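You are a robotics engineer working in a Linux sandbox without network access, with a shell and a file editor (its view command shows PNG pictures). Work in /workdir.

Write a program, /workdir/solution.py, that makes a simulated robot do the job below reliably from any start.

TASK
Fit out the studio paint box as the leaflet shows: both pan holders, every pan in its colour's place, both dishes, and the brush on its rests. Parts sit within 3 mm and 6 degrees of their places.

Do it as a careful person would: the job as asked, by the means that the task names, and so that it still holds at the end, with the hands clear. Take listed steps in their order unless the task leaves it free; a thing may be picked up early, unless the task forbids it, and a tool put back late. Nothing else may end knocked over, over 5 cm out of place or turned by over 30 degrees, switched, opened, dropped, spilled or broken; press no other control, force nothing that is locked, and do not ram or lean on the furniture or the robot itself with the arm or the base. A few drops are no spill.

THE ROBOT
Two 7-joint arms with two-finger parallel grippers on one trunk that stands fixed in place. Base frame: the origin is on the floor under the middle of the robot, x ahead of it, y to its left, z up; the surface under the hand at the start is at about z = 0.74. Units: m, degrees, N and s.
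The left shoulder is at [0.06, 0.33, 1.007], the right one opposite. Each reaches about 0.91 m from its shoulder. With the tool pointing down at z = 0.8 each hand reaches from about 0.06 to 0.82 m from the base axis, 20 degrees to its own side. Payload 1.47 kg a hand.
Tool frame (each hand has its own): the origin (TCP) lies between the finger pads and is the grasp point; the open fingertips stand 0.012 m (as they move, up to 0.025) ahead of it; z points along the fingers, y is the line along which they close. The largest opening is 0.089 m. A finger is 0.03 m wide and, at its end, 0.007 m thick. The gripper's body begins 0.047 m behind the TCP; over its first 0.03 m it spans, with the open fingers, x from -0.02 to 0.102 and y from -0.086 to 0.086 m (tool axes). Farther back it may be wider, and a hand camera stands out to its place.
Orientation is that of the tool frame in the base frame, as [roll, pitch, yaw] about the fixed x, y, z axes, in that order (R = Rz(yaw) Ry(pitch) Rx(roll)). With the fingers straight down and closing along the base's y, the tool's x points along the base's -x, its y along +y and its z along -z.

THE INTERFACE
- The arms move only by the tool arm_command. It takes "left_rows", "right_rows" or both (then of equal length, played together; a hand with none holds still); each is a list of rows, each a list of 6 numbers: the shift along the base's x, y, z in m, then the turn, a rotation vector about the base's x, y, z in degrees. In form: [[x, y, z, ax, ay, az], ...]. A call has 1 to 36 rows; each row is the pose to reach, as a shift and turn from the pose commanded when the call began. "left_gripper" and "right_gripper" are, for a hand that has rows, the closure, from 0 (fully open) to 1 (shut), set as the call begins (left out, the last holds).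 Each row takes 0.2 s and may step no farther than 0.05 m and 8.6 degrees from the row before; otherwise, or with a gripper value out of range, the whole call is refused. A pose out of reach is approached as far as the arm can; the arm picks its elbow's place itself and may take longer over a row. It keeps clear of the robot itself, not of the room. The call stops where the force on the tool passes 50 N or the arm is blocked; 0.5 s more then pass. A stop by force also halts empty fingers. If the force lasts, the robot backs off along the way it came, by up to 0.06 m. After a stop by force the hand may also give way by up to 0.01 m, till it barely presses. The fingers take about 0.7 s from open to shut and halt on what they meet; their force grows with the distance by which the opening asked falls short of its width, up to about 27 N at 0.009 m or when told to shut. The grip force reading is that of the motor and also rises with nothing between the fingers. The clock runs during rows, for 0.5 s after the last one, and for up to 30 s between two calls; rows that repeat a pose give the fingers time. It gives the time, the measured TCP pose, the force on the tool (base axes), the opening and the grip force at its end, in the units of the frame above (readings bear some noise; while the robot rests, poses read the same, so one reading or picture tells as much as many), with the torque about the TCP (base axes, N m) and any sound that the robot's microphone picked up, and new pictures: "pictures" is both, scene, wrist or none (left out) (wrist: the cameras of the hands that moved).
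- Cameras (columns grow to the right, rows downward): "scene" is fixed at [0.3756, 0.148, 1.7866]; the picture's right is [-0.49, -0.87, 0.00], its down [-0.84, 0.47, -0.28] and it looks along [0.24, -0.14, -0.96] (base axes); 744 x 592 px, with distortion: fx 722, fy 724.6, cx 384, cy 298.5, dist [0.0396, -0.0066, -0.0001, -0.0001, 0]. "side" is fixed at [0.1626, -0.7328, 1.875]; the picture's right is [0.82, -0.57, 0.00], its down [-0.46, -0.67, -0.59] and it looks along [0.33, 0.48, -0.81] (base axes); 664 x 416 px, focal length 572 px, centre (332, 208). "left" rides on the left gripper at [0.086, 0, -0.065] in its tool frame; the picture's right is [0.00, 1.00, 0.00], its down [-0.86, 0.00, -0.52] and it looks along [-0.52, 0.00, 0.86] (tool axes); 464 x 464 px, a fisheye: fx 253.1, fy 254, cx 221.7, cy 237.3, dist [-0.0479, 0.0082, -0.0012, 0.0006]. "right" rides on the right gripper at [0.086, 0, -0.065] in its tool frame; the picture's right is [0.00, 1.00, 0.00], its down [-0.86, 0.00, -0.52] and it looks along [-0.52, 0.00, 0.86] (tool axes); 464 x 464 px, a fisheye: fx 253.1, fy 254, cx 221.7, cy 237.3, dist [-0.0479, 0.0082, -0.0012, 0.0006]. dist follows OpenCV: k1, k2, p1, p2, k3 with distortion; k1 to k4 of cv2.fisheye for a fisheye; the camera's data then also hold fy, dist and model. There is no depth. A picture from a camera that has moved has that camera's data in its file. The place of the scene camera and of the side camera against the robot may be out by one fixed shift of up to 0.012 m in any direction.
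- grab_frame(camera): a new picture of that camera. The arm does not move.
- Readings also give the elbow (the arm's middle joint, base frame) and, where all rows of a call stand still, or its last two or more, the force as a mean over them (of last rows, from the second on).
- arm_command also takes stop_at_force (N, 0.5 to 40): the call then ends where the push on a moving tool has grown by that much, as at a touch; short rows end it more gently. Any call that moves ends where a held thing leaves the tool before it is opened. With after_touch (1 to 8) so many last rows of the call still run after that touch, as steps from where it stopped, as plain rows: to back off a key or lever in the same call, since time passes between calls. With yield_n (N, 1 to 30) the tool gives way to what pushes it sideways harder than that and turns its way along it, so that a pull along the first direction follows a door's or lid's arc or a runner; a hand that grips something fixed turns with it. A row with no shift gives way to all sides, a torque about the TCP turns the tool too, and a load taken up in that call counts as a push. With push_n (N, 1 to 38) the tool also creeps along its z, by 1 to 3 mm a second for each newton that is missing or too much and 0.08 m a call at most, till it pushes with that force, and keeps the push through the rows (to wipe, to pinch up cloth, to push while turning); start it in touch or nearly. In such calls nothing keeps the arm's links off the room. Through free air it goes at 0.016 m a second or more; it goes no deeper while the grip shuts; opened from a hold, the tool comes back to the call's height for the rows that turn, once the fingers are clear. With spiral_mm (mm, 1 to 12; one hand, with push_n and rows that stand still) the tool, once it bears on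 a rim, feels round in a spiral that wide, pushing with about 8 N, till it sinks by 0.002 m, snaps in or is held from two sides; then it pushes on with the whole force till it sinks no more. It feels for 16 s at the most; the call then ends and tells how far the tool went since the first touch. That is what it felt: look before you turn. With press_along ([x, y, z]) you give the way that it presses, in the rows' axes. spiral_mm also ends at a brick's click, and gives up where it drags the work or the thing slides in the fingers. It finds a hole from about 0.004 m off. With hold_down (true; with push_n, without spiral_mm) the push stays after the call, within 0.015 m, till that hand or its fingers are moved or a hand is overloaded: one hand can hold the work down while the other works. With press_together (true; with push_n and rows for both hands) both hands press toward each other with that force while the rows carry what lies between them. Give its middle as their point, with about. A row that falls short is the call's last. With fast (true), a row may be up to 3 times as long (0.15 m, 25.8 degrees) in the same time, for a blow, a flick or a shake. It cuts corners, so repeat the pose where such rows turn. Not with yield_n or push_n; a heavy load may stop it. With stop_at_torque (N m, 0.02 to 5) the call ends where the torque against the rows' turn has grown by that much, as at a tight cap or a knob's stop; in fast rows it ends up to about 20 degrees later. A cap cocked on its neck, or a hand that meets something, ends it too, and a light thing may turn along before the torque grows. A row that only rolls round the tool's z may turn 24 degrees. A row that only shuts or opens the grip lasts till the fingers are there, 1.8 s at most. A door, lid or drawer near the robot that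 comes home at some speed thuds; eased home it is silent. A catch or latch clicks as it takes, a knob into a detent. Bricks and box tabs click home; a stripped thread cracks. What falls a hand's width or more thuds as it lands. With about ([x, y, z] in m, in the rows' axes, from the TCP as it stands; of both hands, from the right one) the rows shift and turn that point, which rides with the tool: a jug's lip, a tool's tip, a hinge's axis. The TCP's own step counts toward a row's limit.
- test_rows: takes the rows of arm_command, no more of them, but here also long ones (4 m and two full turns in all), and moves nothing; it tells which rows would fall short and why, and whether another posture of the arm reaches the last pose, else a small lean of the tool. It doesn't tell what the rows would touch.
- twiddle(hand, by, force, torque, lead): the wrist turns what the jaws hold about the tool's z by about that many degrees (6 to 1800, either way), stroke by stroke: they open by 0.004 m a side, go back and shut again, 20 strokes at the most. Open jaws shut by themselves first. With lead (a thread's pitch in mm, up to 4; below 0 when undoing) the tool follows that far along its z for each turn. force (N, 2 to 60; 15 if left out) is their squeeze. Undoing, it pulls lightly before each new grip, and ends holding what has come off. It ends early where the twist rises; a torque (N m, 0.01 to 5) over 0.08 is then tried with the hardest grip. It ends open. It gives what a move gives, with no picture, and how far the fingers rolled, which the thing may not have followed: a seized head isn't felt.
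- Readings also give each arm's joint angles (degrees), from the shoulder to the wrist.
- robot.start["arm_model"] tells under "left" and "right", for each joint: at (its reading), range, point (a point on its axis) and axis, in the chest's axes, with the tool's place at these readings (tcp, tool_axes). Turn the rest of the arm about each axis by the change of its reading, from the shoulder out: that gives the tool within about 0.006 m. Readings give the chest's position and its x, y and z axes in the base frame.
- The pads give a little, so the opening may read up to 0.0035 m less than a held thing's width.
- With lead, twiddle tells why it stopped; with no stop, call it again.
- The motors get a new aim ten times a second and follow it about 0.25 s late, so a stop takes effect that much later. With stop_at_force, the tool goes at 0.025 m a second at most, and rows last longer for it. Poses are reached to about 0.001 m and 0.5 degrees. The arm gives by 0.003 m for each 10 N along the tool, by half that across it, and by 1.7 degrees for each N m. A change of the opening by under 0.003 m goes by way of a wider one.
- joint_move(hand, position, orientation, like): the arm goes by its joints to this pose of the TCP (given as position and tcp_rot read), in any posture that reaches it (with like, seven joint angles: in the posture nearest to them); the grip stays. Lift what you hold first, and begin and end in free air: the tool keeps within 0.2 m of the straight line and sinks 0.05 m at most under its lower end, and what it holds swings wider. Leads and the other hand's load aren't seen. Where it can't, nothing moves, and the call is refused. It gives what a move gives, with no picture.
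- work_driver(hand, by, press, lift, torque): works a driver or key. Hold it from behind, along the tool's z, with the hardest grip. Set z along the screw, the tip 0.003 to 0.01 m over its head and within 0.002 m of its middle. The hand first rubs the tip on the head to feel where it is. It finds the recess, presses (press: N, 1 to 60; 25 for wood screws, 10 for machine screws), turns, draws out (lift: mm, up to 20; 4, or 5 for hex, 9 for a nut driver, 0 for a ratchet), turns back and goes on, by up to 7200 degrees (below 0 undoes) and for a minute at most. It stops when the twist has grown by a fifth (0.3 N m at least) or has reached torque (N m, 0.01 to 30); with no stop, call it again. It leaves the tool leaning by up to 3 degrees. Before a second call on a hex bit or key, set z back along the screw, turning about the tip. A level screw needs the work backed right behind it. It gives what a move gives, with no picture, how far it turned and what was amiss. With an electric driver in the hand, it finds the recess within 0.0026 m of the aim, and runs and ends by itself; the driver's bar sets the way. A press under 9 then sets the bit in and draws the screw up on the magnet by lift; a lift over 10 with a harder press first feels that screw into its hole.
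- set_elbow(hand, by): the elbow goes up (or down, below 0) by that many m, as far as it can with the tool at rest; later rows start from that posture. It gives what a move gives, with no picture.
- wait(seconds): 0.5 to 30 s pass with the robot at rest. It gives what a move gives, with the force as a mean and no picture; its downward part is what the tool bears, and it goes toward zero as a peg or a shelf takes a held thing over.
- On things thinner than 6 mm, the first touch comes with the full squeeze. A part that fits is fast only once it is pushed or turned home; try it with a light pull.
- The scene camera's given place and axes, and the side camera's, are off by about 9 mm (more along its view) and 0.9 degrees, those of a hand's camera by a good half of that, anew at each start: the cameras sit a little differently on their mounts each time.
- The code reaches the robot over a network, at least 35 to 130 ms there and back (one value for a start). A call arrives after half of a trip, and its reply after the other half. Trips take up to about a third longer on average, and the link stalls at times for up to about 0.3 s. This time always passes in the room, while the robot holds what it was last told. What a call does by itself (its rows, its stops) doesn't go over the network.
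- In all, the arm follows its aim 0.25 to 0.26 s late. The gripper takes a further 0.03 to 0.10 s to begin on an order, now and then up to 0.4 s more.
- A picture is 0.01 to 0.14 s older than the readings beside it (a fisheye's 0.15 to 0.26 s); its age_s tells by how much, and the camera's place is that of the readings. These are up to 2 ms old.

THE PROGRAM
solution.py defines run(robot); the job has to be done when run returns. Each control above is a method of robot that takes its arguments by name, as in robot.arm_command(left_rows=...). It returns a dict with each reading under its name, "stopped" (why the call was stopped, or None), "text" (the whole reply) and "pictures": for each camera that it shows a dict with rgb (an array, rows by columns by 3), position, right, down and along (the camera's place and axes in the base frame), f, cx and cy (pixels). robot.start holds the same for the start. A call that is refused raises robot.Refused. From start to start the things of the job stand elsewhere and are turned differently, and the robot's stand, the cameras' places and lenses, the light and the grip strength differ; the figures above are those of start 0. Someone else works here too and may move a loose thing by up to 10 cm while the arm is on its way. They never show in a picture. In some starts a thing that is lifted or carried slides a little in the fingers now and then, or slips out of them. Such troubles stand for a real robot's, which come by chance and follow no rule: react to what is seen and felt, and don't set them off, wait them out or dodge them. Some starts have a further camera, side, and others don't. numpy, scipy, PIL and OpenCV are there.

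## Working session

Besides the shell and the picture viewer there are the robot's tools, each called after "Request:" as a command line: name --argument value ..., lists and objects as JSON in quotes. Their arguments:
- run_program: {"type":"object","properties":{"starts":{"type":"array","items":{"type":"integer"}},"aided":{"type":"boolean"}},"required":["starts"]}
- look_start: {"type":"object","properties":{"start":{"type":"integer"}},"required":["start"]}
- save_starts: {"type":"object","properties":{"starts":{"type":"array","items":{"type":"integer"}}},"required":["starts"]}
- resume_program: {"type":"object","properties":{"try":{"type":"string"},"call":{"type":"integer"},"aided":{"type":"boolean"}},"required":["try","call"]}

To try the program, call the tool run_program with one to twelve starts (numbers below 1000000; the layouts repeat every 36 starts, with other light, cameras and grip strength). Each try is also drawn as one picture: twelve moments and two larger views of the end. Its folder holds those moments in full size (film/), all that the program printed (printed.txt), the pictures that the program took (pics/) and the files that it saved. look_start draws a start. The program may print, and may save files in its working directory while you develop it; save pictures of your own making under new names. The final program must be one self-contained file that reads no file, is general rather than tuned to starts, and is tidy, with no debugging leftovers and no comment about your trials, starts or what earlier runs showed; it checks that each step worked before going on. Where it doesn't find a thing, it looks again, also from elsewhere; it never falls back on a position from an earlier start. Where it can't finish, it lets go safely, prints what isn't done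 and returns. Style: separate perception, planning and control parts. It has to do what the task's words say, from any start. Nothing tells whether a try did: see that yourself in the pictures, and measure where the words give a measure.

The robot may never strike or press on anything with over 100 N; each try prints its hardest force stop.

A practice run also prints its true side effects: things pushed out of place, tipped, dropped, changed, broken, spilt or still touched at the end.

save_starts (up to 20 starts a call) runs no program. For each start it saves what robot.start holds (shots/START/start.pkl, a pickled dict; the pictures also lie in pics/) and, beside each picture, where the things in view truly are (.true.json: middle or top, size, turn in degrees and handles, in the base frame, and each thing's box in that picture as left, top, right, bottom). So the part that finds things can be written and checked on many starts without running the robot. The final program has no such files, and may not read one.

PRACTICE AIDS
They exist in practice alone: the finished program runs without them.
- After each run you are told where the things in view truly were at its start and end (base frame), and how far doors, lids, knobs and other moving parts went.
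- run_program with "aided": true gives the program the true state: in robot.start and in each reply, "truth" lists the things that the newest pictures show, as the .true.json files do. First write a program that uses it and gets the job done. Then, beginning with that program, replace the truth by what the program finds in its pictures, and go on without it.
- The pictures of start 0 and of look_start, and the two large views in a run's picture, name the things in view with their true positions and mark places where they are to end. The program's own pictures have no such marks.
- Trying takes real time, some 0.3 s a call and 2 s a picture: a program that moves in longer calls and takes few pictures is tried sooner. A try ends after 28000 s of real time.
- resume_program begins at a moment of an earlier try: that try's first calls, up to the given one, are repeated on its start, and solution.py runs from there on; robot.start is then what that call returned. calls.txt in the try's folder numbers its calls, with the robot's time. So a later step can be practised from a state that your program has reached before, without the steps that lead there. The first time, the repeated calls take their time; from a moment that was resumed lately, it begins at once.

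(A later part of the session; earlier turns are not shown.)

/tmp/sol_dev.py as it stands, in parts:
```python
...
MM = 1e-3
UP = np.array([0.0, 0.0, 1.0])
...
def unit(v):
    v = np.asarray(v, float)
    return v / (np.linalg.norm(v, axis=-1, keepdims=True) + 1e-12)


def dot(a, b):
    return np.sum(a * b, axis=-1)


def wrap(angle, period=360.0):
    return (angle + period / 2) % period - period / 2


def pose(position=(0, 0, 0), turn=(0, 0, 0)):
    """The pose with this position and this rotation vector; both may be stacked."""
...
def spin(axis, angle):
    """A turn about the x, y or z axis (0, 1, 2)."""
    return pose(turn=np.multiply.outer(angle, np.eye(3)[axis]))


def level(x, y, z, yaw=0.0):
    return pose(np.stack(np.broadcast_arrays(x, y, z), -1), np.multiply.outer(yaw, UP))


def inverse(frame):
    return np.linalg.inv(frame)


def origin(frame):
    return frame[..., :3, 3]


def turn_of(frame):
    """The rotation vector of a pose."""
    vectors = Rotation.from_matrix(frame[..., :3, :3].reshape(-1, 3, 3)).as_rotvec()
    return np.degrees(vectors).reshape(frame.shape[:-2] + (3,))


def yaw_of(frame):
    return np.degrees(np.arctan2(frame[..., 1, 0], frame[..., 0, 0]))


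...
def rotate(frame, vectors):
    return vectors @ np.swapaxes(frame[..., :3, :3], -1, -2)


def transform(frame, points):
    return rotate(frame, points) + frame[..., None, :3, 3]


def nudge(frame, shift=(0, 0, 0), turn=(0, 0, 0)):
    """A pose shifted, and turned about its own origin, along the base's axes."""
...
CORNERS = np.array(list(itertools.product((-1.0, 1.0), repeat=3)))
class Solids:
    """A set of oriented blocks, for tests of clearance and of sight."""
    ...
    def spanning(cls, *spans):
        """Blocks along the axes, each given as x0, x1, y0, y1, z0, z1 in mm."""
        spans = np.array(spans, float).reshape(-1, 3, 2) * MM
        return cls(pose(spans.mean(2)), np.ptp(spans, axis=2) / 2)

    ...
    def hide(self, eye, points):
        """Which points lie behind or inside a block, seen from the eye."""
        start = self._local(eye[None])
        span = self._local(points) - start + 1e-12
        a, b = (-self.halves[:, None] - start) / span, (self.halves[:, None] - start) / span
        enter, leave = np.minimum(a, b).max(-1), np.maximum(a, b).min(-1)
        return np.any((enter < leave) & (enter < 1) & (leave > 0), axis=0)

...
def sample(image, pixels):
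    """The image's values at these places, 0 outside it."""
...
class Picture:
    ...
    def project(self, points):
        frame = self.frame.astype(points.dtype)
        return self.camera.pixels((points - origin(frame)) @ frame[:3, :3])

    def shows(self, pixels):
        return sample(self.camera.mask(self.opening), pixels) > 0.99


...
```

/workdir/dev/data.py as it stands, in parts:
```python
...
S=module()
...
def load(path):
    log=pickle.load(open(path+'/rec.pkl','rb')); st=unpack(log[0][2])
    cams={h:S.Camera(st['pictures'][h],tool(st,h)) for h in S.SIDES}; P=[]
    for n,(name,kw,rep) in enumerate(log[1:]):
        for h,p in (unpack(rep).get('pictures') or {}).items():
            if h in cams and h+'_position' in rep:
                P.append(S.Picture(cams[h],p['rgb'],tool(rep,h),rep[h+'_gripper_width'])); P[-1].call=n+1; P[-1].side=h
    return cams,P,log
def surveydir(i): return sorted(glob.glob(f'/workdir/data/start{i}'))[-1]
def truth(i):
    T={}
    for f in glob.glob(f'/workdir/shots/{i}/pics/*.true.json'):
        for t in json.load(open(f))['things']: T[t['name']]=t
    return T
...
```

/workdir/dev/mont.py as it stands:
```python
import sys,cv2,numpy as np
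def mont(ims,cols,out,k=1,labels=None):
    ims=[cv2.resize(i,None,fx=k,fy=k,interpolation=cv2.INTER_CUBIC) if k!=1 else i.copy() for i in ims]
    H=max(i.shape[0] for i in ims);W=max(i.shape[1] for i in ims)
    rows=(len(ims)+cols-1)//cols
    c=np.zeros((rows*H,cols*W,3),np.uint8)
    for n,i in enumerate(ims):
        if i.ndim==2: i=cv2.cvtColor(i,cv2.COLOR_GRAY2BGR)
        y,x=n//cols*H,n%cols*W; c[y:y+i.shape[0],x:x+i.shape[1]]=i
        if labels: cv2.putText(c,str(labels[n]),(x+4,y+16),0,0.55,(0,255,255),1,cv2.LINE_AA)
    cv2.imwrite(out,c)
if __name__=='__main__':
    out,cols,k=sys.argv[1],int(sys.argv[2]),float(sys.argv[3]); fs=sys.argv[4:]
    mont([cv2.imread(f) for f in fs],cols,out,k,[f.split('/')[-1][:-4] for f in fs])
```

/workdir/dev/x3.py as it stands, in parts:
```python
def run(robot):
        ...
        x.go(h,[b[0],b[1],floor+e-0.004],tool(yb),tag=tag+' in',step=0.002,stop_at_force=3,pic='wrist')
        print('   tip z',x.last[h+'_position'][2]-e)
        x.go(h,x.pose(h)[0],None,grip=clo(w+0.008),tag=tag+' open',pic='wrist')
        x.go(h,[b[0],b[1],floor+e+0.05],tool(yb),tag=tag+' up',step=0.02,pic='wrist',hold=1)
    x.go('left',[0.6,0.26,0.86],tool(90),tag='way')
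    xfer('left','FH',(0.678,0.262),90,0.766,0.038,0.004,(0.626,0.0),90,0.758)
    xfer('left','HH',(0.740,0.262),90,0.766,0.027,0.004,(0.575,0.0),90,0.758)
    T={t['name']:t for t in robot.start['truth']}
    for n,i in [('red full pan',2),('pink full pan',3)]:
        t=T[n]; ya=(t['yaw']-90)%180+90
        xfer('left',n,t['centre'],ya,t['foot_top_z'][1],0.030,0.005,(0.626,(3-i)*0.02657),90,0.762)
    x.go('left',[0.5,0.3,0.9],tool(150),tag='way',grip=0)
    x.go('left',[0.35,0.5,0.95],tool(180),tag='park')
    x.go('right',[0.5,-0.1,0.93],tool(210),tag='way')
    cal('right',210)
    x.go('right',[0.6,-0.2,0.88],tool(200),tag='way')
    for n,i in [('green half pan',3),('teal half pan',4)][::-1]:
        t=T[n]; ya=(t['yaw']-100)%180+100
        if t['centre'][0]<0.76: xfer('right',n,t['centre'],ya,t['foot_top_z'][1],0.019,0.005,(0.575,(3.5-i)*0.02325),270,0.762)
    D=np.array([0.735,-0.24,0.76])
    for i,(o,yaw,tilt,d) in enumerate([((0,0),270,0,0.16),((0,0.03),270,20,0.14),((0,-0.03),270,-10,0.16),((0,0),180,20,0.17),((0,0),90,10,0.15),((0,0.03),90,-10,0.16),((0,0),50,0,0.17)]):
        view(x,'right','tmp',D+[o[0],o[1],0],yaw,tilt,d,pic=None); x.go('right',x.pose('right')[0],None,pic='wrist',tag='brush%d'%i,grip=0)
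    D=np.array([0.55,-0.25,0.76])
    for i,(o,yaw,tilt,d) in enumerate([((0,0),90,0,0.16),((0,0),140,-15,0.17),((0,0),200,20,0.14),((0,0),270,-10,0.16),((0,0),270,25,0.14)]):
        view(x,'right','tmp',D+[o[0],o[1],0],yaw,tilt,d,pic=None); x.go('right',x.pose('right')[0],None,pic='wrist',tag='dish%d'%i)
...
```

View /workdir/v/a.png

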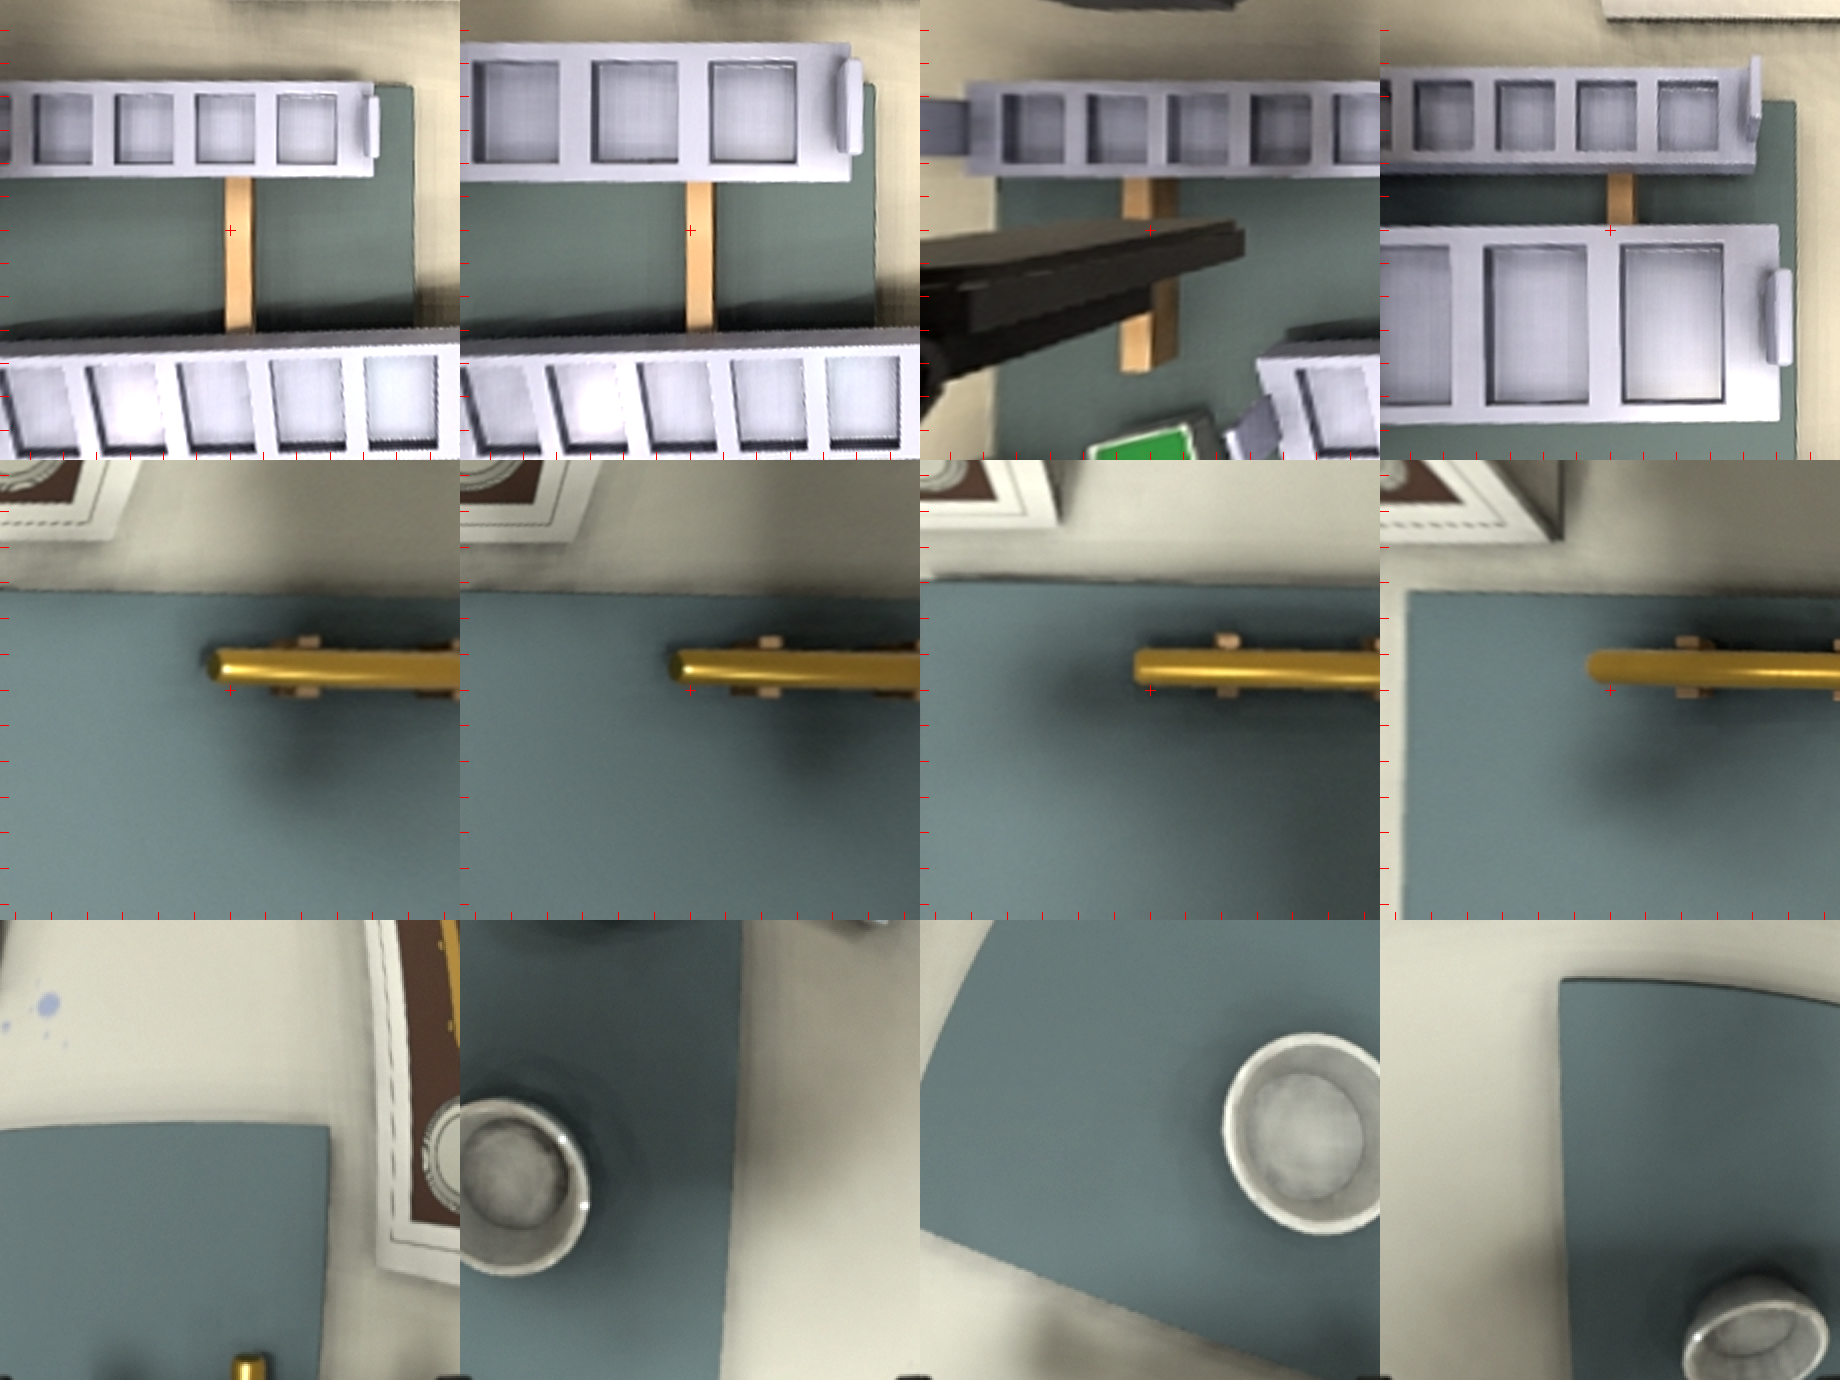

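```bash
cd /workdir; cat > src/12_shapes.py <<'E'
# ----------------------------------------------------------------------------------------------
# Known shapes: the kit and its surroundings (drawn in mm)
# ----------------------------------------------------------------------------------------------

class Edges:
    """Short straight pieces of a shape's edges.

    Each has two ends, the normals of the faces on its left and right, and a sign: 1 if the left
    face looks lighter than what lies beyond the edge, -1 if darker, 0 if it may be either.
    """

    def __init__(self, ends, faces, signs):
        self.ends, self.faces, self.signs = np.asarray(ends), np.asarray(faces), np.asarray(signs)

    @classmethod
    def join(cls, *sets):
        return cls(*(np.concatenate([getattr(s, key) for s in sets]) for key in ("ends", "faces", "signs")))

    @classmethod
    def outline(cls, corners, z, sign=0, hole=False):
        """The border of a face that looks up; its corners run anticlockwise."""
        points = np.c_[corners[::-1] if hole else corners, np.full(len(corners), z)] * MM
        ends = np.stack([points, np.roll(points, -1, 0)], 1)
        walls = np.cross(unit(ends[:, 1] - ends[:, 0]), UP)
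        return cls(ends, np.stack([np.broadcast_to(UP, walls.shape), walls], 1), np.full(len(ends), sign))

    @classmethod
    def block(cls, size):
        ends, faces = [], []
        for a, b in itertools.combinations(CORNERS, 2):
            if np.sum(a != b) == 1:
                ends.append(np.array([a, b]) * size / 2 * MM)
                faces.append(np.diag(a)[a == b])
        return cls(ends, faces, np.zeros(len(ends)))

    def at(self, frame):
        return Edges(transform(frame, self.ends), rotate(frame, self.faces), self.signs)

    def split(self, length):
        """The same edges in pieces of about this length."""
        counts = np.maximum(np.round(np.linalg.norm(self.ends[:, 1] - self.ends[:, 0], axis=1) / length), 1)
        index = np.repeat(np.arange(len(counts)), counts.astype(int))
        shares = np.concatenate([np.c_[np.arange(n), np.arange(n) + 1] / n for n in counts])[..., None]
        ends = self.ends[index, :1] * (1 - shares) + self.ends[index, 1:] * shares
        return Edges(ends, self.faces[index], self.signs[index])


def rectangle(length, width, x=0.0, y=0.0):
    return np.array([[-1, -1], [1, -1], [1, 1], [-1, 1]]) * [length / 2, width / 2] + [x, y]


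def circle(radius, x=0.0, y=0.0, count=20):
    angles = np.arange(count) * 2 * np.pi / count
    return np.c_[np.cos(angles), np.sin(angles)] * radius * (1 + 3.3 / count ** 2) + [x, y]


@dataclass(eq=False)
class Shape:
    """What is known of a kind of thing. `size` is that of its main body, centred on its origin."""
    name: str
    size: np.ndarray
    edges: Edges
    solids: Solids

    def __post_init__(self):
        self.size = np.array(self.size) * MM


def pan_shape(name, width, length):
    edges = Edges.join(Edges.block(np.array([width, length, 10])),
                       Edges.outline(rectangle(width - 2.4, length - 2.4), 5, sign=-1))
    return Shape(name, (width, length, 10), edges,
                 Solids.spanning((-width / 2, width / 2, -length / 2, length / 2, -5, 5)))


def pocket_places(count):
    return (np.arange(count) - (count - 1) / 2) * 186 / count


def holder_shape(name, pan, count):
    pocket, width = pan.size[:2] / MM + 1.6, pan.size[1] / MM + 8
    edges = Edges.join(Edges.outline(rectangle(200, width), 3.5, sign=1),
                       *[Edges.outline(rectangle(*pocket, x), 3.5, sign=1, hole=True) for x in pocket_places(count)])
    solids = Solids.spanning((-100, 100, -width / 2, width / 2, -3.5, 3.5),
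                             (-100, -97, -8, 8, 3.5, 18.5), (97, 100, -8, 8, 3.5, 18.5))
    return Shape(name, (200, width, 7), edges.split(25 * MM), solids)


def dish_shape():
    edges = Edges.join(Edges.outline(circle(27), 9.5, sign=1), Edges.outline(circle(23.5), 10.5, sign=1, hole=True))
    bands = Solids.join([Solids.spanning((-27, 27, -7.3, 7.3, 2, 11), (-22, 22, -6, 6, -11, 2)).at(spin(2, angle))
                         for angle in range(0, 180, 30)])
    return Shape("dish", (54, 54, 22), edges, bands)


def brush_shape():
    corners = np.array([[-48, -5], [34.5, -5], [50, -0.5], [50, 0.5], [34.5, 5], [-48, 5]])
    edges = Edges.outline(corners, 0).split(10 * MM)
    edges.faces[:, 1] = UP
    return Shape("brush", (96, 10, 10), edges, Solids.spanning((-48, 50, -5, 5, -5, 5)))


def rest_solids(y=0.0, z=0.0):
    """The two forks that bear the brush, standing at this height."""
    forks = [(x - 3, x + 3, y0, y1, z, z + height) for x in (-22, 22)
             for y0, y1, height in ((y - 8.5, y + 8.5, 6), (y - 8.5, y - 5.5, 12), (y + 5.5, y + 8.5, 12))]
    return Solids.spanning(*forks)


def box_shape():
    """The origin is the middle of the top face."""
    hollows = [rectangle(202, 40, 0, 56), rectangle(202, 29, 0, 5), circle(23, -83, -50), circle(23, 83, -50)]
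    edges = Edges.join(Edges.outline(rectangle(232, 168), 0),
                       *[Edges.outline(h, 0, sign=1, hole=True) for h in hollows])
    solids = Solids.join([Solids.spanning((-116, 116, -84, 84, -17.5, 0)), rest_solids(-50)])
    return Shape("box", (232, 168, 17.5), edges.split(16 * MM), solids)


def leaflet_shape():
    """The origin is the middle of the lower edge; the board leans away along y."""
    edges = Edges.join(*[Edges.outline(rectangle(x1 - x0, y1 - y0, (x0 + x1) / 2, (y0 + y1) / 2), 0, sign=-1)
                         for x0, x1, y0, y1 in LEAFLET_PANELS])
    solids = Solids.join([Solids.spanning((-213, 213, -2, 299, -8, 0)).at(LEAFLET_SLOPE),
                          Solids.spanning((-213, 213, 0, 170, 0, 5), (-2000, 2000, 170, 200, 0, 1000))])
    return Shape("leaflet", (420, 297, 0), edges.split(20 * MM).at(LEAFLET_SLOPE), solids)


LEAFLET_SLOPE = spin(0, 60)
LEAFLET_PANELS = ((59, 198, 12, 112), (-92, 45, 27, 113))

FULL_PAN, HALF_PAN = pan_shape("full pan", 19, 30), pan_shape("half pan", 16, 19)
FULL_HOLDER, HALF_HOLDER = holder_shape("full pan holder", FULL_PAN, 7), holder_shape("half pan holder", HALF_PAN, 8)
DISH, BRUSH, BOX, LEAFLET = dish_shape(), brush_shape(), box_shape(), leaflet_shape()
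MAT = Shape("mat", (230, 230, 9), Edges.outline(rectangle(230, 230), 0).split(20 * MM),
            Solids.spanning((-115, 115, -115, 115, -9, 0)))
STRIP = Shape("strip", (8, 86, 10), Edges.block(np.array([8, 86, 10])).split(20 * MM),
              Solids.spanning((-4, 4, -43, 43, -5, 5)))
CRADLE = Shape("cradle", (50, 17, 12), Edges.join(*[Edges.outline(rectangle(6, 17, x), 10) for x in (-22, 22)]),
               rest_solids())
PANS, HOLDERS = (FULL_PAN, HALF_PAN), (FULL_HOLDER, HALF_HOLDER)


@dataclass(eq=False)
class Thing:
    """A shape at a pose; a pan also has the colour that was seen and the name that it was given."""
    shape: Shape
    frame: np.ndarray
    quality: float = 1.0
    tint: np.ndarray = None
    paint: str = None

    @property
    def position(self):
        return origin(self.frame)

    @property
    def solids(self):
        return self.shape.solids.at(self.frame)


E
cat > src/22_fit.py <<'E'
# ----------------------------------------------------------------------------------------------
# Perception: matching a shape's edges to pictures
# ----------------------------------------------------------------------------------------------

FREE, LEVEL, SLIDING = [0, 1, 2, 3, 4, 5], [0, 1, 2, 5], [0, 1, 5]


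def best_pictures(pictures, point, count, cover=Solids()):
    """The nearest pictures that show this point."""
    showing = [p for p in pictures if p.shows(p.project(point[None]))[0] and not cover.hide(p.eye, point[None])[0]]
    return sorted(showing, key=lambda p: np.linalg.norm(p.eye - point))[:count]


def draw_edges(edges, frames, picture):
    """For each pose and edge piece: its ends in the picture, and whether it shows as a clear edge."""
    to_camera = (inverse(picture.frame) @ frames).astype(np.float32)
    local = transform(to_camera, edges.ends.reshape(-1, 3).astype(np.float32))
    pixels = picture.camera.pixels(local).reshape(len(frames), -1, 2, 2)
    eye = -(origin(to_camera)[:, None] @ to_camera[:, :3, :3])[:, 0]
    heights = eye @ edges.faces.reshape(-1, 3).T - dot(edges.faces, edges.ends[:, :1]).ravel()
    facing = heights.reshape(len(frames), -1, 2) / np.linalg.norm(eye, axis=1)[:, None, None]
    left, right = facing[..., 0], facing[..., 1]
    clear = np.where(edges.signs != 0, left > 0.2, np.maximum(left, right) > 0.15)
    return pixels, clear & picture.shows((pixels[:, :, 0] + pixels[:, :, 1]) / 2)


def across(pixels):
    """The lengths of pieces in a picture, and the unit vectors to their left."""
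    span = pixels[..., 1, :] - pixels[..., 0, :]
    length = np.hypot(span[..., 0], span[..., 1]) + 1e-6
    return length, span[..., ::-1] * np.array([1, -1], np.float32) / length[..., None]


def contrast(difference, signs):
    """The size of a colour difference, counting only channels that have the expected sign."""
    difference = np.where(signs[..., None] * difference < 0, 0, difference)
    return np.sqrt(np.einsum("...i,...i", difference, difference) / 3)


class EdgeScore:
    """Rates poses of a shape from 0 to 1 by how much of its edges these pictures show."""

    FIRM = 0.12

    def __init__(self, pictures, width=1.2):
        self.pictures, self.width = pictures, width
        self.images = [np.log(cv2.GaussianBlur(p.image, (0, 0), width * 0.55) + 0.1) for p in pictures]

    def __call__(self, edges, frames):
        flat = frames.reshape(-1, 4, 4)
        found, sought = np.zeros(len(flat)), np.full(len(flat), 10.0)
        for picture, image in zip(self.pictures, self.images):
            pixels, clear = draw_edges(edges, flat, picture)
            pose_index, piece = np.nonzero(clear)
            pixels = pixels[clear]
            length, left = across(pixels)
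            difference = 0
            for share in (0.2, 0.5, 0.8):
                spot = pixels[:, 0] * share + pixels[:, 1] * (1 - share)
                difference += sample(image, spot + self.width * left) - sample(image, spot - self.width * left)
            strength = contrast(difference / 3, edges.signs[piece].astype(np.float32)) ** 1.5
            found += np.bincount(pose_index, length * strength / (strength + self.FIRM ** 1.5), len(flat))
            sought += np.bincount(pose_index, length, len(flat))
        return (found / sought).reshape(frames.shape[:-2])

    def climb(self, edges, frames, shift, turn, moves=FREE, rounds=6, count=40):
        """Improve each of these poses by random trials that grow finer; also gives their scores."""
        random = np.random.default_rng(0)
        spread = np.isin(np.arange(6), moves) * np.repeat([shift, turn], 3)
        rows = np.arange(len(frames))
        for done in range(rounds):
            steps = random.normal(size=(len(frames), count, 6)) * spread * 0.3 ** (done / (rounds - 1))
            steps[:, 0] = 0
            trials = nudge(frames[:, None], steps[..., :3], steps[..., 3:])
            scores = self(edges, trials)
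            best = np.take_along_axis(steps, np.argsort(-scores, 1)[:, :4, None], 1).mean(1)
            trials[:, 0] = nudge(frames, best[:, :3], best[:, 3:])
            scores[:, 0] = self(edges, trials[:, 0])
            frames, values = trials[rows, scores.argmax(1)], scores.max(1)
        return frames, values


def match_edges(edges, frame, picture, reach, cover):
    """Look across each edge piece for the edge in the picture: points, targets, directions, weights."""
    pixels, clear = (a[0] for a in draw_edges(edges, frame[None], picture))
    placed = edges.at(frame)
    points = placed.ends.mean(1)
    slant = dot(placed.faces, unit(picture.eye - points)[:, None]).min(1)
    clear &= ((edges.signs != 0) | (slant < 0) | (slant > 0.2)) & ~cover.hide(picture.eye, points)
    points, pixels, signs = points[clear], pixels[clear], edges.signs[clear]
    length, left = across(pixels)
    middle = picture.project(points)
    offsets = np.arange(-reach - 1, reach + 1.01, 0.25)
    spots = (middle[:, None, None] + left[:, None, None] * offsets[:, None, None]
             + (pixels[:, 1] - pixels[:, 0])[:, None, None] * np.linspace(-0.35, 0.35, 7)[:, None])
    profile = sample(picture.image, spots).mean(2)
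    slope = contrast(profile[:, 6:] - profile[:, :-6], signs[:, None])
    offsets = offsets[3:-3]
    peaks = (slope[:, 1:-1] >= slope[:, :-2]) & (slope[:, 1:-1] > slope[:, 2:])
    index = np.argmax(peaks * slope[:, 1:-1] * np.exp(-0.5 * (offsets[1:-1] / reach) ** 2), 1) + 1
    rows = np.arange(len(index))
    before, top, after = slope[rows, index - 1], slope[rows, index], slope[rows, index + 1]
    offset = offsets[index] + 0.125 * np.clip((before - after) / (before - 2 * top + after - 1e-9), -1, 1)
    relative = top / (profile.mean((1, 2)) + 0.1)
    weights = peaks[rows, index - 1] * np.minimum(length / 10, 1.5) * relative ** 2 / (relative ** 2 + 0.1 ** 2)
    return points, middle + left * offset[:, None], left, weights


def fit(shape, frame, pictures, moves, reaches=(3, 2, 1.5), cover=Solids(), cameras=()):
    """Move a shape until its edges meet those in the pictures; the mounts of `cameras` are fitted too.

    Gives the pose, and the share of the edges that were then found in place.
    """
    edges = shape.edges.split(max(shape.size.max() / 12, 8 * MM))
    scales = np.repeat([MM, 1.0], 3)
    quality = 0.0
    for reach in reaches:
        matches = [match_edges(edges, frame, p, reach, cover) for p in pictures]
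        weights = np.concatenate([np.zeros(0)] + [m[3] for m in matches])
        if weights.sum() < 2:
            return frame, 0.0
        mounts = [camera.mount for camera in cameras]

        def apply(change):
            step = np.zeros(6)
            step[moves] = change[:len(moves)]
            for camera, mount, part in zip(cameras, mounts, change[len(moves):].reshape(-1, 6) * scales):
                camera.mount = mount @ pose(part[:3], part[3:])
            return nudge(frame, step[:3] * MM, step[3:])

        def misses(change):
            motion = apply(change) @ inverse(frame)
            return np.concatenate([dot(p.project(transform(motion, points)) - targets, left)
                                   for p, (points, targets, left, _) in zip(pictures, matches)])

        count = len(moves) + 6 * len(cameras)
        start = misses(np.zeros(count))
        slopes = np.stack([(misses(0.1 * row) - start) / 0.1 for row in np.eye(count)], 1)
        change = np.zeros(count)
        for tolerance in reach * np.array([1, 0.5, 0.3, 0.25, 0.25]):
            trust = weights / (1 + ((start + slopes @ change) / tolerance) ** 2)
            change = -np.linalg.solve(slopes.T * trust @ slopes + 0.02 * np.eye(count), slopes.T * trust @ start)
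        found = (weights > 0.1) & (np.abs(start + slopes @ change) < 0.8)
        frame, quality = apply(change), found.mean()
    return frame, quality


E
cat > src/24_find.py <<'E'
# ----------------------------------------------------------------------------------------------
# Perception: the large things, found by their colours
# ----------------------------------------------------------------------------------------------

def balance_colours(camera, pictures):
    """Scale a camera's channels so that the table, which fills most of its pictures, reads 1."""
    values = np.concatenate([p.rgb[camera.mask(p.opening) > 0][::37] for p in pictures if p.camera is camera])
    lightness = values.sum(1, dtype=float)
    camera.balance = (1 / np.median(values[lightness > np.median(lightness)], 0)).astype(np.float32)


def mosaic(pictures, points, layer=lambda picture: picture.image, focus=4):
    """What the pictures show at these points, the near and steep views counting most."""
    points = points.astype(np.float32)
    total, weight = 0.0, 1e-9
    for picture in pictures:
        pixels, sight = picture.project(points), picture.eye.astype(np.float32) - points
        share = picture.shows(pixels) * (0.25 * sight[..., 2] / np.einsum("...i,...i", sight, sight)) ** focus
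        total = total + sample(layer(picture), pixels) * share[..., None]
        weight = weight + share
    return total / weight[..., None]


def hue_mask(colours, red, blue):
    """Where the ratios of red and of blue to green lie within these bounds."""
    green = colours[..., 1] + 1e-3
    r, b = colours[..., 0] / green, colours[..., 2] / green
    return ((red[0] < r) & (r < red[1]) & (blue[0] < b) & (b < blue[1]) & (green > 0.05)).astype(np.float32)


HUES = {"box": ((1.1, 1.6), (0.72, 1.05)), "mat": ((0.6, 0.94), (1.02, 1.2)), "holder": ((0.9, 1.05), (1.13, 1.5)),
        "brush": ((1.1, 1.6), (0.0, 0.65)), "table": ((0.93, 1.07), (0.92, 1.07)), "print": ((1.25, 2.0), (0.7, 1.1))}


class Chart:
    """A grid over the table, for pictures from straight above; rows run along x."""

    def __init__(self, cell):
        self.cell = cell
        self.xy = np.stack(np.meshgrid(np.arange(0.2, 1.0, cell), np.arange(-0.72, 0.72, cell), indexing="ij"), -1)

    def points(self, z):
        return np.concatenate([self.xy, np.full(self.xy.shape[:2] + (1,), z)], -1)

    def footprint(self, solids):
        mask = np.zeros(self.xy.shape[:2], np.uint8)
        for corners in solids.corners():
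            cells = np.round((corners[:, :2] - self.xy[0, 0]) / self.cell)[:, ::-1].astype(np.int32)
            cv2.fillConvexPoly(mask, cv2.convexHull(cells), 1)
        return mask

    def best_rectangle(self, mask, size, border):
        """The place and yaw where a rectangle holds most of the mask, with least of it just outside."""
        reach = int((np.hypot(*size[:2]) / 2 + border) / self.cell)
        x, y = np.mgrid[-reach:reach + 1, -reach:reach + 1] * self.cell
        best = -np.inf, None, None
        for yaw in np.arange(0, 180, 4.0):
            c, s = np.cos(np.radians(yaw)), np.sin(np.radians(yaw))
            outside = np.maximum(np.abs(c * x + s * y) - size[0] / 2, np.abs(c * y - s * x) - size[1] / 2)
            inner, outer = outside < 0, (outside >= 0) & (outside < border)
            response = cv2.filter2D(mask, -1, inner / inner.sum() - outer / outer.sum(), borderType=cv2.BORDER_CONSTANT)
            if response.max() > best[0]:
                best = response.max(), self.xy.reshape(-1, 2)[response.argmax()], yaw
        return best


def find_box(pictures, table):
    chart = Chart(4 * MM)
    top = table + BOX.size[2]
    wood = hue_mask(mosaic(pictures, chart.points(top)), *HUES["box"])
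    cover, place, yaw = chart.best_rectangle(wood, BOX.size, 16 * MM)
    if cover < 0.45:
        return None
    frames = level(*place, top, yaw + np.array([0, 180]))
    score = EdgeScore(best_pictures(pictures, origin(frames[0]), 8), width=2.5)
    frames, scores = score.climb(BOX.edges, frames, 4 * MM, 2, SLIDING)
    return Thing(BOX, frames[scores.argmax()], scores.max())


def calibrate(cameras, pictures, box):
    """Fit the cameras' mounts and the box's pose together, trying the box either way round."""
    views = [p for camera in cameras
             for p in best_pictures([p for p in pictures if p.camera is camera], box.position, 9)]
    outline = Shape("outline", BOX.size / MM, Edges.outline(rectangle(*BOX.size[:2] / MM), 0), Solids())
    frame, _ = fit(outline, box.frame, views, LEVEL, (16, 12, 8, 5, 3), cameras=cameras)
    frames = frame @ spin(2, np.array([0, 180]))
    frame = frames[EdgeScore(views, width=1.8)(BOX.edges, frames).argmax()]
    box.frame, box.quality = fit(BOX, frame, views, LEVEL, (3, 2, 1.5, 1.5), cameras=cameras)


E
cat > dev/t2.py <<'E'
from data import *
import time
def ids(): return sorted(int(d[19:]) for d in glob.glob('/workdir/data/start*'))
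def prep(i,verbose=False):
    cams,P,log=load(surveydir(i)); T=truth(i)
    for c in cams.values(): S.balance_colours(c,P)
    t=time.time(); m0=[c.mount for c in cams.values()]
    box=S.find_box(P[:9]+P[15:24],0.74); b0=box.frame; q0=box.quality
    S.calibrate(list(cams.values()),P,box)
    tb=T['studio paint box']
    if verbose: print(i,'first',np.round((S.origin(b0)-tb['centre'])[:2]*1000,1),round(S.wrap(S.yaw_of(b0)-tb['yaw'])),round(q0,2),'cal',np.round((box.position-tb['centre'])*1000,1),round(S.wrap(S.yaw_of(box.frame)-tb['yaw']),1),round(box.quality,2),
      [np.round(np.r_[S.origin(S.inverse(a)@c.mount)*1000,S.turn_of(S.inverse(a)@c.mount)],1).tolist() for a,c in zip(m0,cams.values())],'%.1fs'%(time.time()-t))
    return cams,P,box,T
if __name__=='__main__':
    for i in ids(): prep(i,True)
E
cd dev; python3 t2.py
```

```text
0 first [-1.2  5.7] 0 0.54 cal [-0.   0.2  1.8] 0.4 0.96 [[-3.1, 2.5, -10.7, -0.1, -0.1, 0.3], [4.0, 3.3, -1.0, 0.3, 0.4, 0.2]] 1.0s
3 first [7.1 5. ] 1 0.5 cal [-0.1  0.1  2.3] 0.0 0.96 [[7.1, 2.6, -1.9, -0.6, -0.3, 0.5], [2.3, 0.0, 2.1, -0.0, -0.6, 0.2]] 1.0s
4 first [ 2.6 -0.1] 0 0.5 cal [-0.1 -0.3  1.9] -0.2 0.98 [[2.6, -2.9, 15.6, -0.3, -0.2, 0.4], [-3.0, 0.4, 3.0, -0.2, 0.4, -0.6]] 1.0s
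6 first [ 1.  -1.2] 2 0.49 cal [ 0.1 -0.2  2.1] 0.2 0.94 [[-4.4, -3.5, -4.6, -0.3, 0.0, 0.4], [0.6, 3.8, -7.4, 0.0, -0.3, -0.1]] 0.9s
7 first [ 2.6 -1.3] 0 0.59 cal [-0.1  0.2  1.7] 0.3 0.97 [[1.2, 0.7, 3.0, -0.4, 0.4, -0.6], [-0.8, 4.8, -4.7, 0.3, -0.1, -0.2]] 0.9s
8 first [0.2 9.7] 3 0.4 cal [-0.1 -0.3  2.3] 0.1 0.97 [[-0.2, -1.0, -12.6, -0.3, 0.4, 0.2], [-1.4, 5.8, 2.7, 0.2, 0.2, 0.1]] 1.1s
9 first [3. 2.] 0 0.47 cal [-0.4  0.3  1.7] -0.3 0.97 [[1.0, -3.4, 2.5, -0.0, -0.8, -0.2], [-2.8, 1.9, 4.8, -0.2, -0.0, 0.4]] 1.0s
11 first [5.1 5.7] 0 0.46 cal [0.1 0.4 2.2] -0.1 0.97 [[2.9, 4.7, -7.0, 0.2, -0.2, 0.1], [-1.0, 1.4, 10.1, 0.0, -0.3, -0.2]] 1.0s
14 first [-3.8 -1. ] 0 0.43 cal [0.2 0.6 2.1] -0.2 0.97 [[-2.0, 4.6, 9.7, 0.1, 0.1, 0.5], [1.4, -3.4, -2.3, 0.0, -0.1, -0.1]] 1.1s
16 first [ 5.1 -4.7] 0 0.42 cal [0.  0.3 2.1] 0.0 0.97 [[6.9, -3.5, 13.4, -0.4, 0.9, -0.1], [-3.9, 2.0, -7.6, -0.5, 0.1, -0.1]] 1.2s
19 first [ 1.  -0.2] 1 0.42 cal [-0.5 -0.   1.7] 0.3 0.95 [[-0.9, -2.1, 8.9, -0.4, -0.3, -0.1], [1.1, 3.4, -4.3, -0.1, 0.1, -0.2]] 1.0s
21 first [6.3 3.4] 0 0.47 cal [-0.1  0.2  1.9] -0.1 0.95 [[3.1, 3.5, 1.0, -0.3, 0.3, 0.3], [0.5, -4.1, -14.2, 0.4, 0.4, 0.1]] 0.9s
22 first [ 7.7 -0.3] -1 0.4 cal [-0.2  0.3  2. ] -0.4 0.98 [[-3.9, -2.6, 7.5, -0.0, 0.5, -0.2], [-2.2, 8.3, -3.6, -0.3, 0.3, 0.2]] 1.0s
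26 first [-3.1 -0.4] -1 0.59 cal [ 0.  -0.2  1.9] -0.3 0.98 [[1.6, -2.5, 5.8, -0.5, -0.0, -0.1], [0.5, -2.7, -3.6, -0.1, 0.1, -0.2]] 1.0s
29 first [1.7 9.8] 0 0.57 cal [-0.1  0.2  2.2] 0.1 0.96 [[5.6, -2.5, -3.3, -0.4, 0.2, 0.2], [-0.7, 4.4, -2.0, 0.2, -0.1, 0.5]] 0.9s
```

```bash
cd /workdir; grep -A1 -E " in (left|right)" runs/006_start3/printed.txt | cut -c1-220; grep -E "(shut|open) (left|right)" runs/006_start3/printed.txt | sed 's/q \[.*\] w/w/' | cut -c1-160; python3 - <<'E'
import pickle,numpy as np
log=pickle.load(open('/workdir/runs/006_start3/log.pkl','rb'))
for tag,r in log:
    if tag.endswith(' in') or tag.endswith(' open') :
        h='right' if 'teal' in tag else 'left'
        print(tag,r[h+'_position'],r[h+'_gripper_width'],r[h+'_ft_force'],[ (t['centre'],t['foot_top_z']) for t in r.get('truth',[]) if t['name'] in tag or (tag[:2]=='HH' and t['name']=='half pan holder')])
for tag,r in log:
    if tag=='teal half pan in': print(r['text'][:900])
E
```

```text
FH in left err [0.  0.4 0. ] [-0.1 -0.1  0. ] q [25.9, 48.8, 6.1, 76.9, -5.5, 54.4, -56.9] w 0.0 F [0.5, -0.1, 0.3] None t 76.2 1.7s
   tip z 0.75405
--
HH in left err [-0.3  0.4  5.5] [ 0.3 -0.   0. ] q [26.6, 39.9, 7.6, 91.5, -6.8, 49.2, -53.2] w 0.0269 F [0.0, 0.4, 1.1] stopped in row 6 (left hand): the force on the tool changed by as much as was asked; the commanded 
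   tip z 0.7594599999999999
--
red full pan in left err [ 0.2 -0.1  1. ] [0.2 0.1 0. ] q [22.8, 46.0, 7.3, 80.9, -6.7, 53.7, -58.1] w 0.0302 F [-0.6, 0.0, 0.7] stopped in row 7 (left hand): the force on the tool changed by as much as was asked; the co
   tip z 0.75898
--
pink full pan in left err [ 0.1 -0.2  1.3] [0.1 0.  0. ] q [23.3, 48.9, 10.1, 76.2, -9.3, 55.8, -54.8] w 0.0302 F [0.4, 0.1, 0.0] stopped in row 6 (left hand): the force on the tool changed by as much as was asked; the c
   tip z 0.75928
--
teal half pan in right err [ 0.  -0.4  5.3] [-0.   0.   0.2] q [37.1, 38.2, -6.5, 93.6, 5.4, 48.5, -61.8] w 0.0188 F [-0.5, -0.5, 1.1] stopped in row 6 (right hand): the force on the tool changed by as much as was asked;
   tip z 0.7633399999999999
FH shut left err [0.  0.  0.1] [-0.1  0.   0. ] w 0.0382 F [-0.5, -0.1, -0.2] None t 66.7 1.2s
FH open left err [-0.1 -0.1 -1.9] [0. 0. 0.] w 0.0473 F [-0.6, -1.2, -3.0] None t 77.3 1.7s
HH shut left err [-0.1  0.  -0.1] [0. 0. 0.] w 0.0269 F [0.1, 0.8, -0.1] None t 86.2 1.4s
HH open left err [-0.8  0.5  0. ] [0. 0. 0.] w 0.0352 F [-0.4, 0.2, 0.2] None t 98.0 1.5s
red full pan shut left err [-0.7  0.1 -0.2] [ 0.  -0.   0.1] w 0.0302 F [0.1, 0.0, 0.0] None t 107.4 1.2s
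red full pan open left err [0.  0.1 0. ] [ 0.   0.  -0.1] w 0.0379 F [-0.1, -0.2, 0.2] None t 117.2 1.3s
pink full pan shut left err [ 0.4 -0.1  0. ] [ 0.1  -0.02  0.  ] w 0.0302 F [-1.1, -0.6, 2.3] None t 126.0 1.3s
pink full pan open left err [ 0.3  0.6 -0.5] [0. 0. 0.] w 0.0381 F [-0.5, -0.3, -0.4] None t 138.9 1.3s
teal half pan shut right err [-0.5  0.6  0.2] [ 0.46  0.35 -0.  ] w 0.0191 F [0.9, 0.6, 0.2] None t 178.5 1.2s
teal half pan open right err [0. 0. 0.] [-0.  -0.  -0.5] w 0.0272 F [-0.3, -0.2, -0.1] None t 190.9 1.2s
FH in [0.626, 0.0004, 0.7783] 0.0 [0.5, -0.1, 0.3] []
FH open [0.6259, 0.0003, 0.7764] 0.0473 [-0.6, -1.2, -3.0] []
HH in [0.5747, 0.0004, 0.7846] 0.0269 [0.0, 0.4, 1.1] [([0.575, 0.001, 0.768], [0.755, 0.78])]
HH open [0.5739, 0.0009, 0.7846] 0.0352 [-0.4, 0.2, 0.2] [([0.575, 0.001, 0.767], [0.754, 0.78])]
red full pan in [0.6262, 0.0265, 0.784] 0.0302 [-0.6, 0.0, 0.7] [([0.626, 0.027, 0.759], [0.754, 0.764])]
red full pan open [0.6262, 0.0266, 0.784] 0.0379 [-0.1, -0.2, 0.2] [([0.626, 0.027, 0.759], [0.754, 0.764])]
pink full pan in [0.6261, -0.0002, 0.7843] 0.0302 [0.4, 0.1, 0.0] [([0.626, 0.0, 0.759], [0.754, 0.764])]
pink full pan open [0.6264, 0.0004, 0.7838] 0.0381 [-0.5, -0.3, -0.4] [([0.626, 0.0, 0.759], [0.754, 0.764])]
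teal half pan in [0.575, -0.012, 0.7888] 0.0188 [-0.5, -0.5, 1.1] [([0.575, -0.011, 0.763], [0.758, 0.768])]
teal half pan open [0.575, -0.012, 0.7888] 0.0272 [-0.3, -0.2, -0.1] [([0.575, -0.011, 0.763], [0.758, 0.768])]
time_s: 189.9
left_position: [0.3493, 0.4977, 0.9513]
left_tcp_rot: [-179.9, 0.0, -0.4]
left_ft_force: [-0.5, 0.4, 0.3]
left_moment: [0.02, -0.01, 0.05]
left_gripper_width: 0.0889
left_finger_force: 0.2
left_joint angles: [-11.9, -26.8, -16.5, 144.1, -8.4, 61.9, -23.2]
left_elbow: [-0.0263, 0.3282, 1.2919]
right_position: [0.575, -0.012, 0.7888]
right_tcp_rot: [-180.0, 0.0, 90.2]
right_ft_force: [-0.5, -0.5, 1.1]
right_moment: [0.02, -0.03, 0.0]
right_gripper_width: 0.0188
right_finger_force: 19.7
right_joint angles: [37.1, 38.2, -6.5, 93.6, 5.4, 48.5, -61.8]
right_elbow: [0.2395, -0.2027, 1.2015]
right joints allow a turn about the tool's z of: [260.0, -140.0]
chest position: [-0.0002, -0.0002, 1.0069]
chest axes: [[1.0, 0.0, 0.0], [0.0, 1.0, 0.0], [0.0, 0.0, 1.0]]
stopped in row 6 (right hand): the force on the tool changed by as much as was asked; the commanded pose now lies on the ro
```

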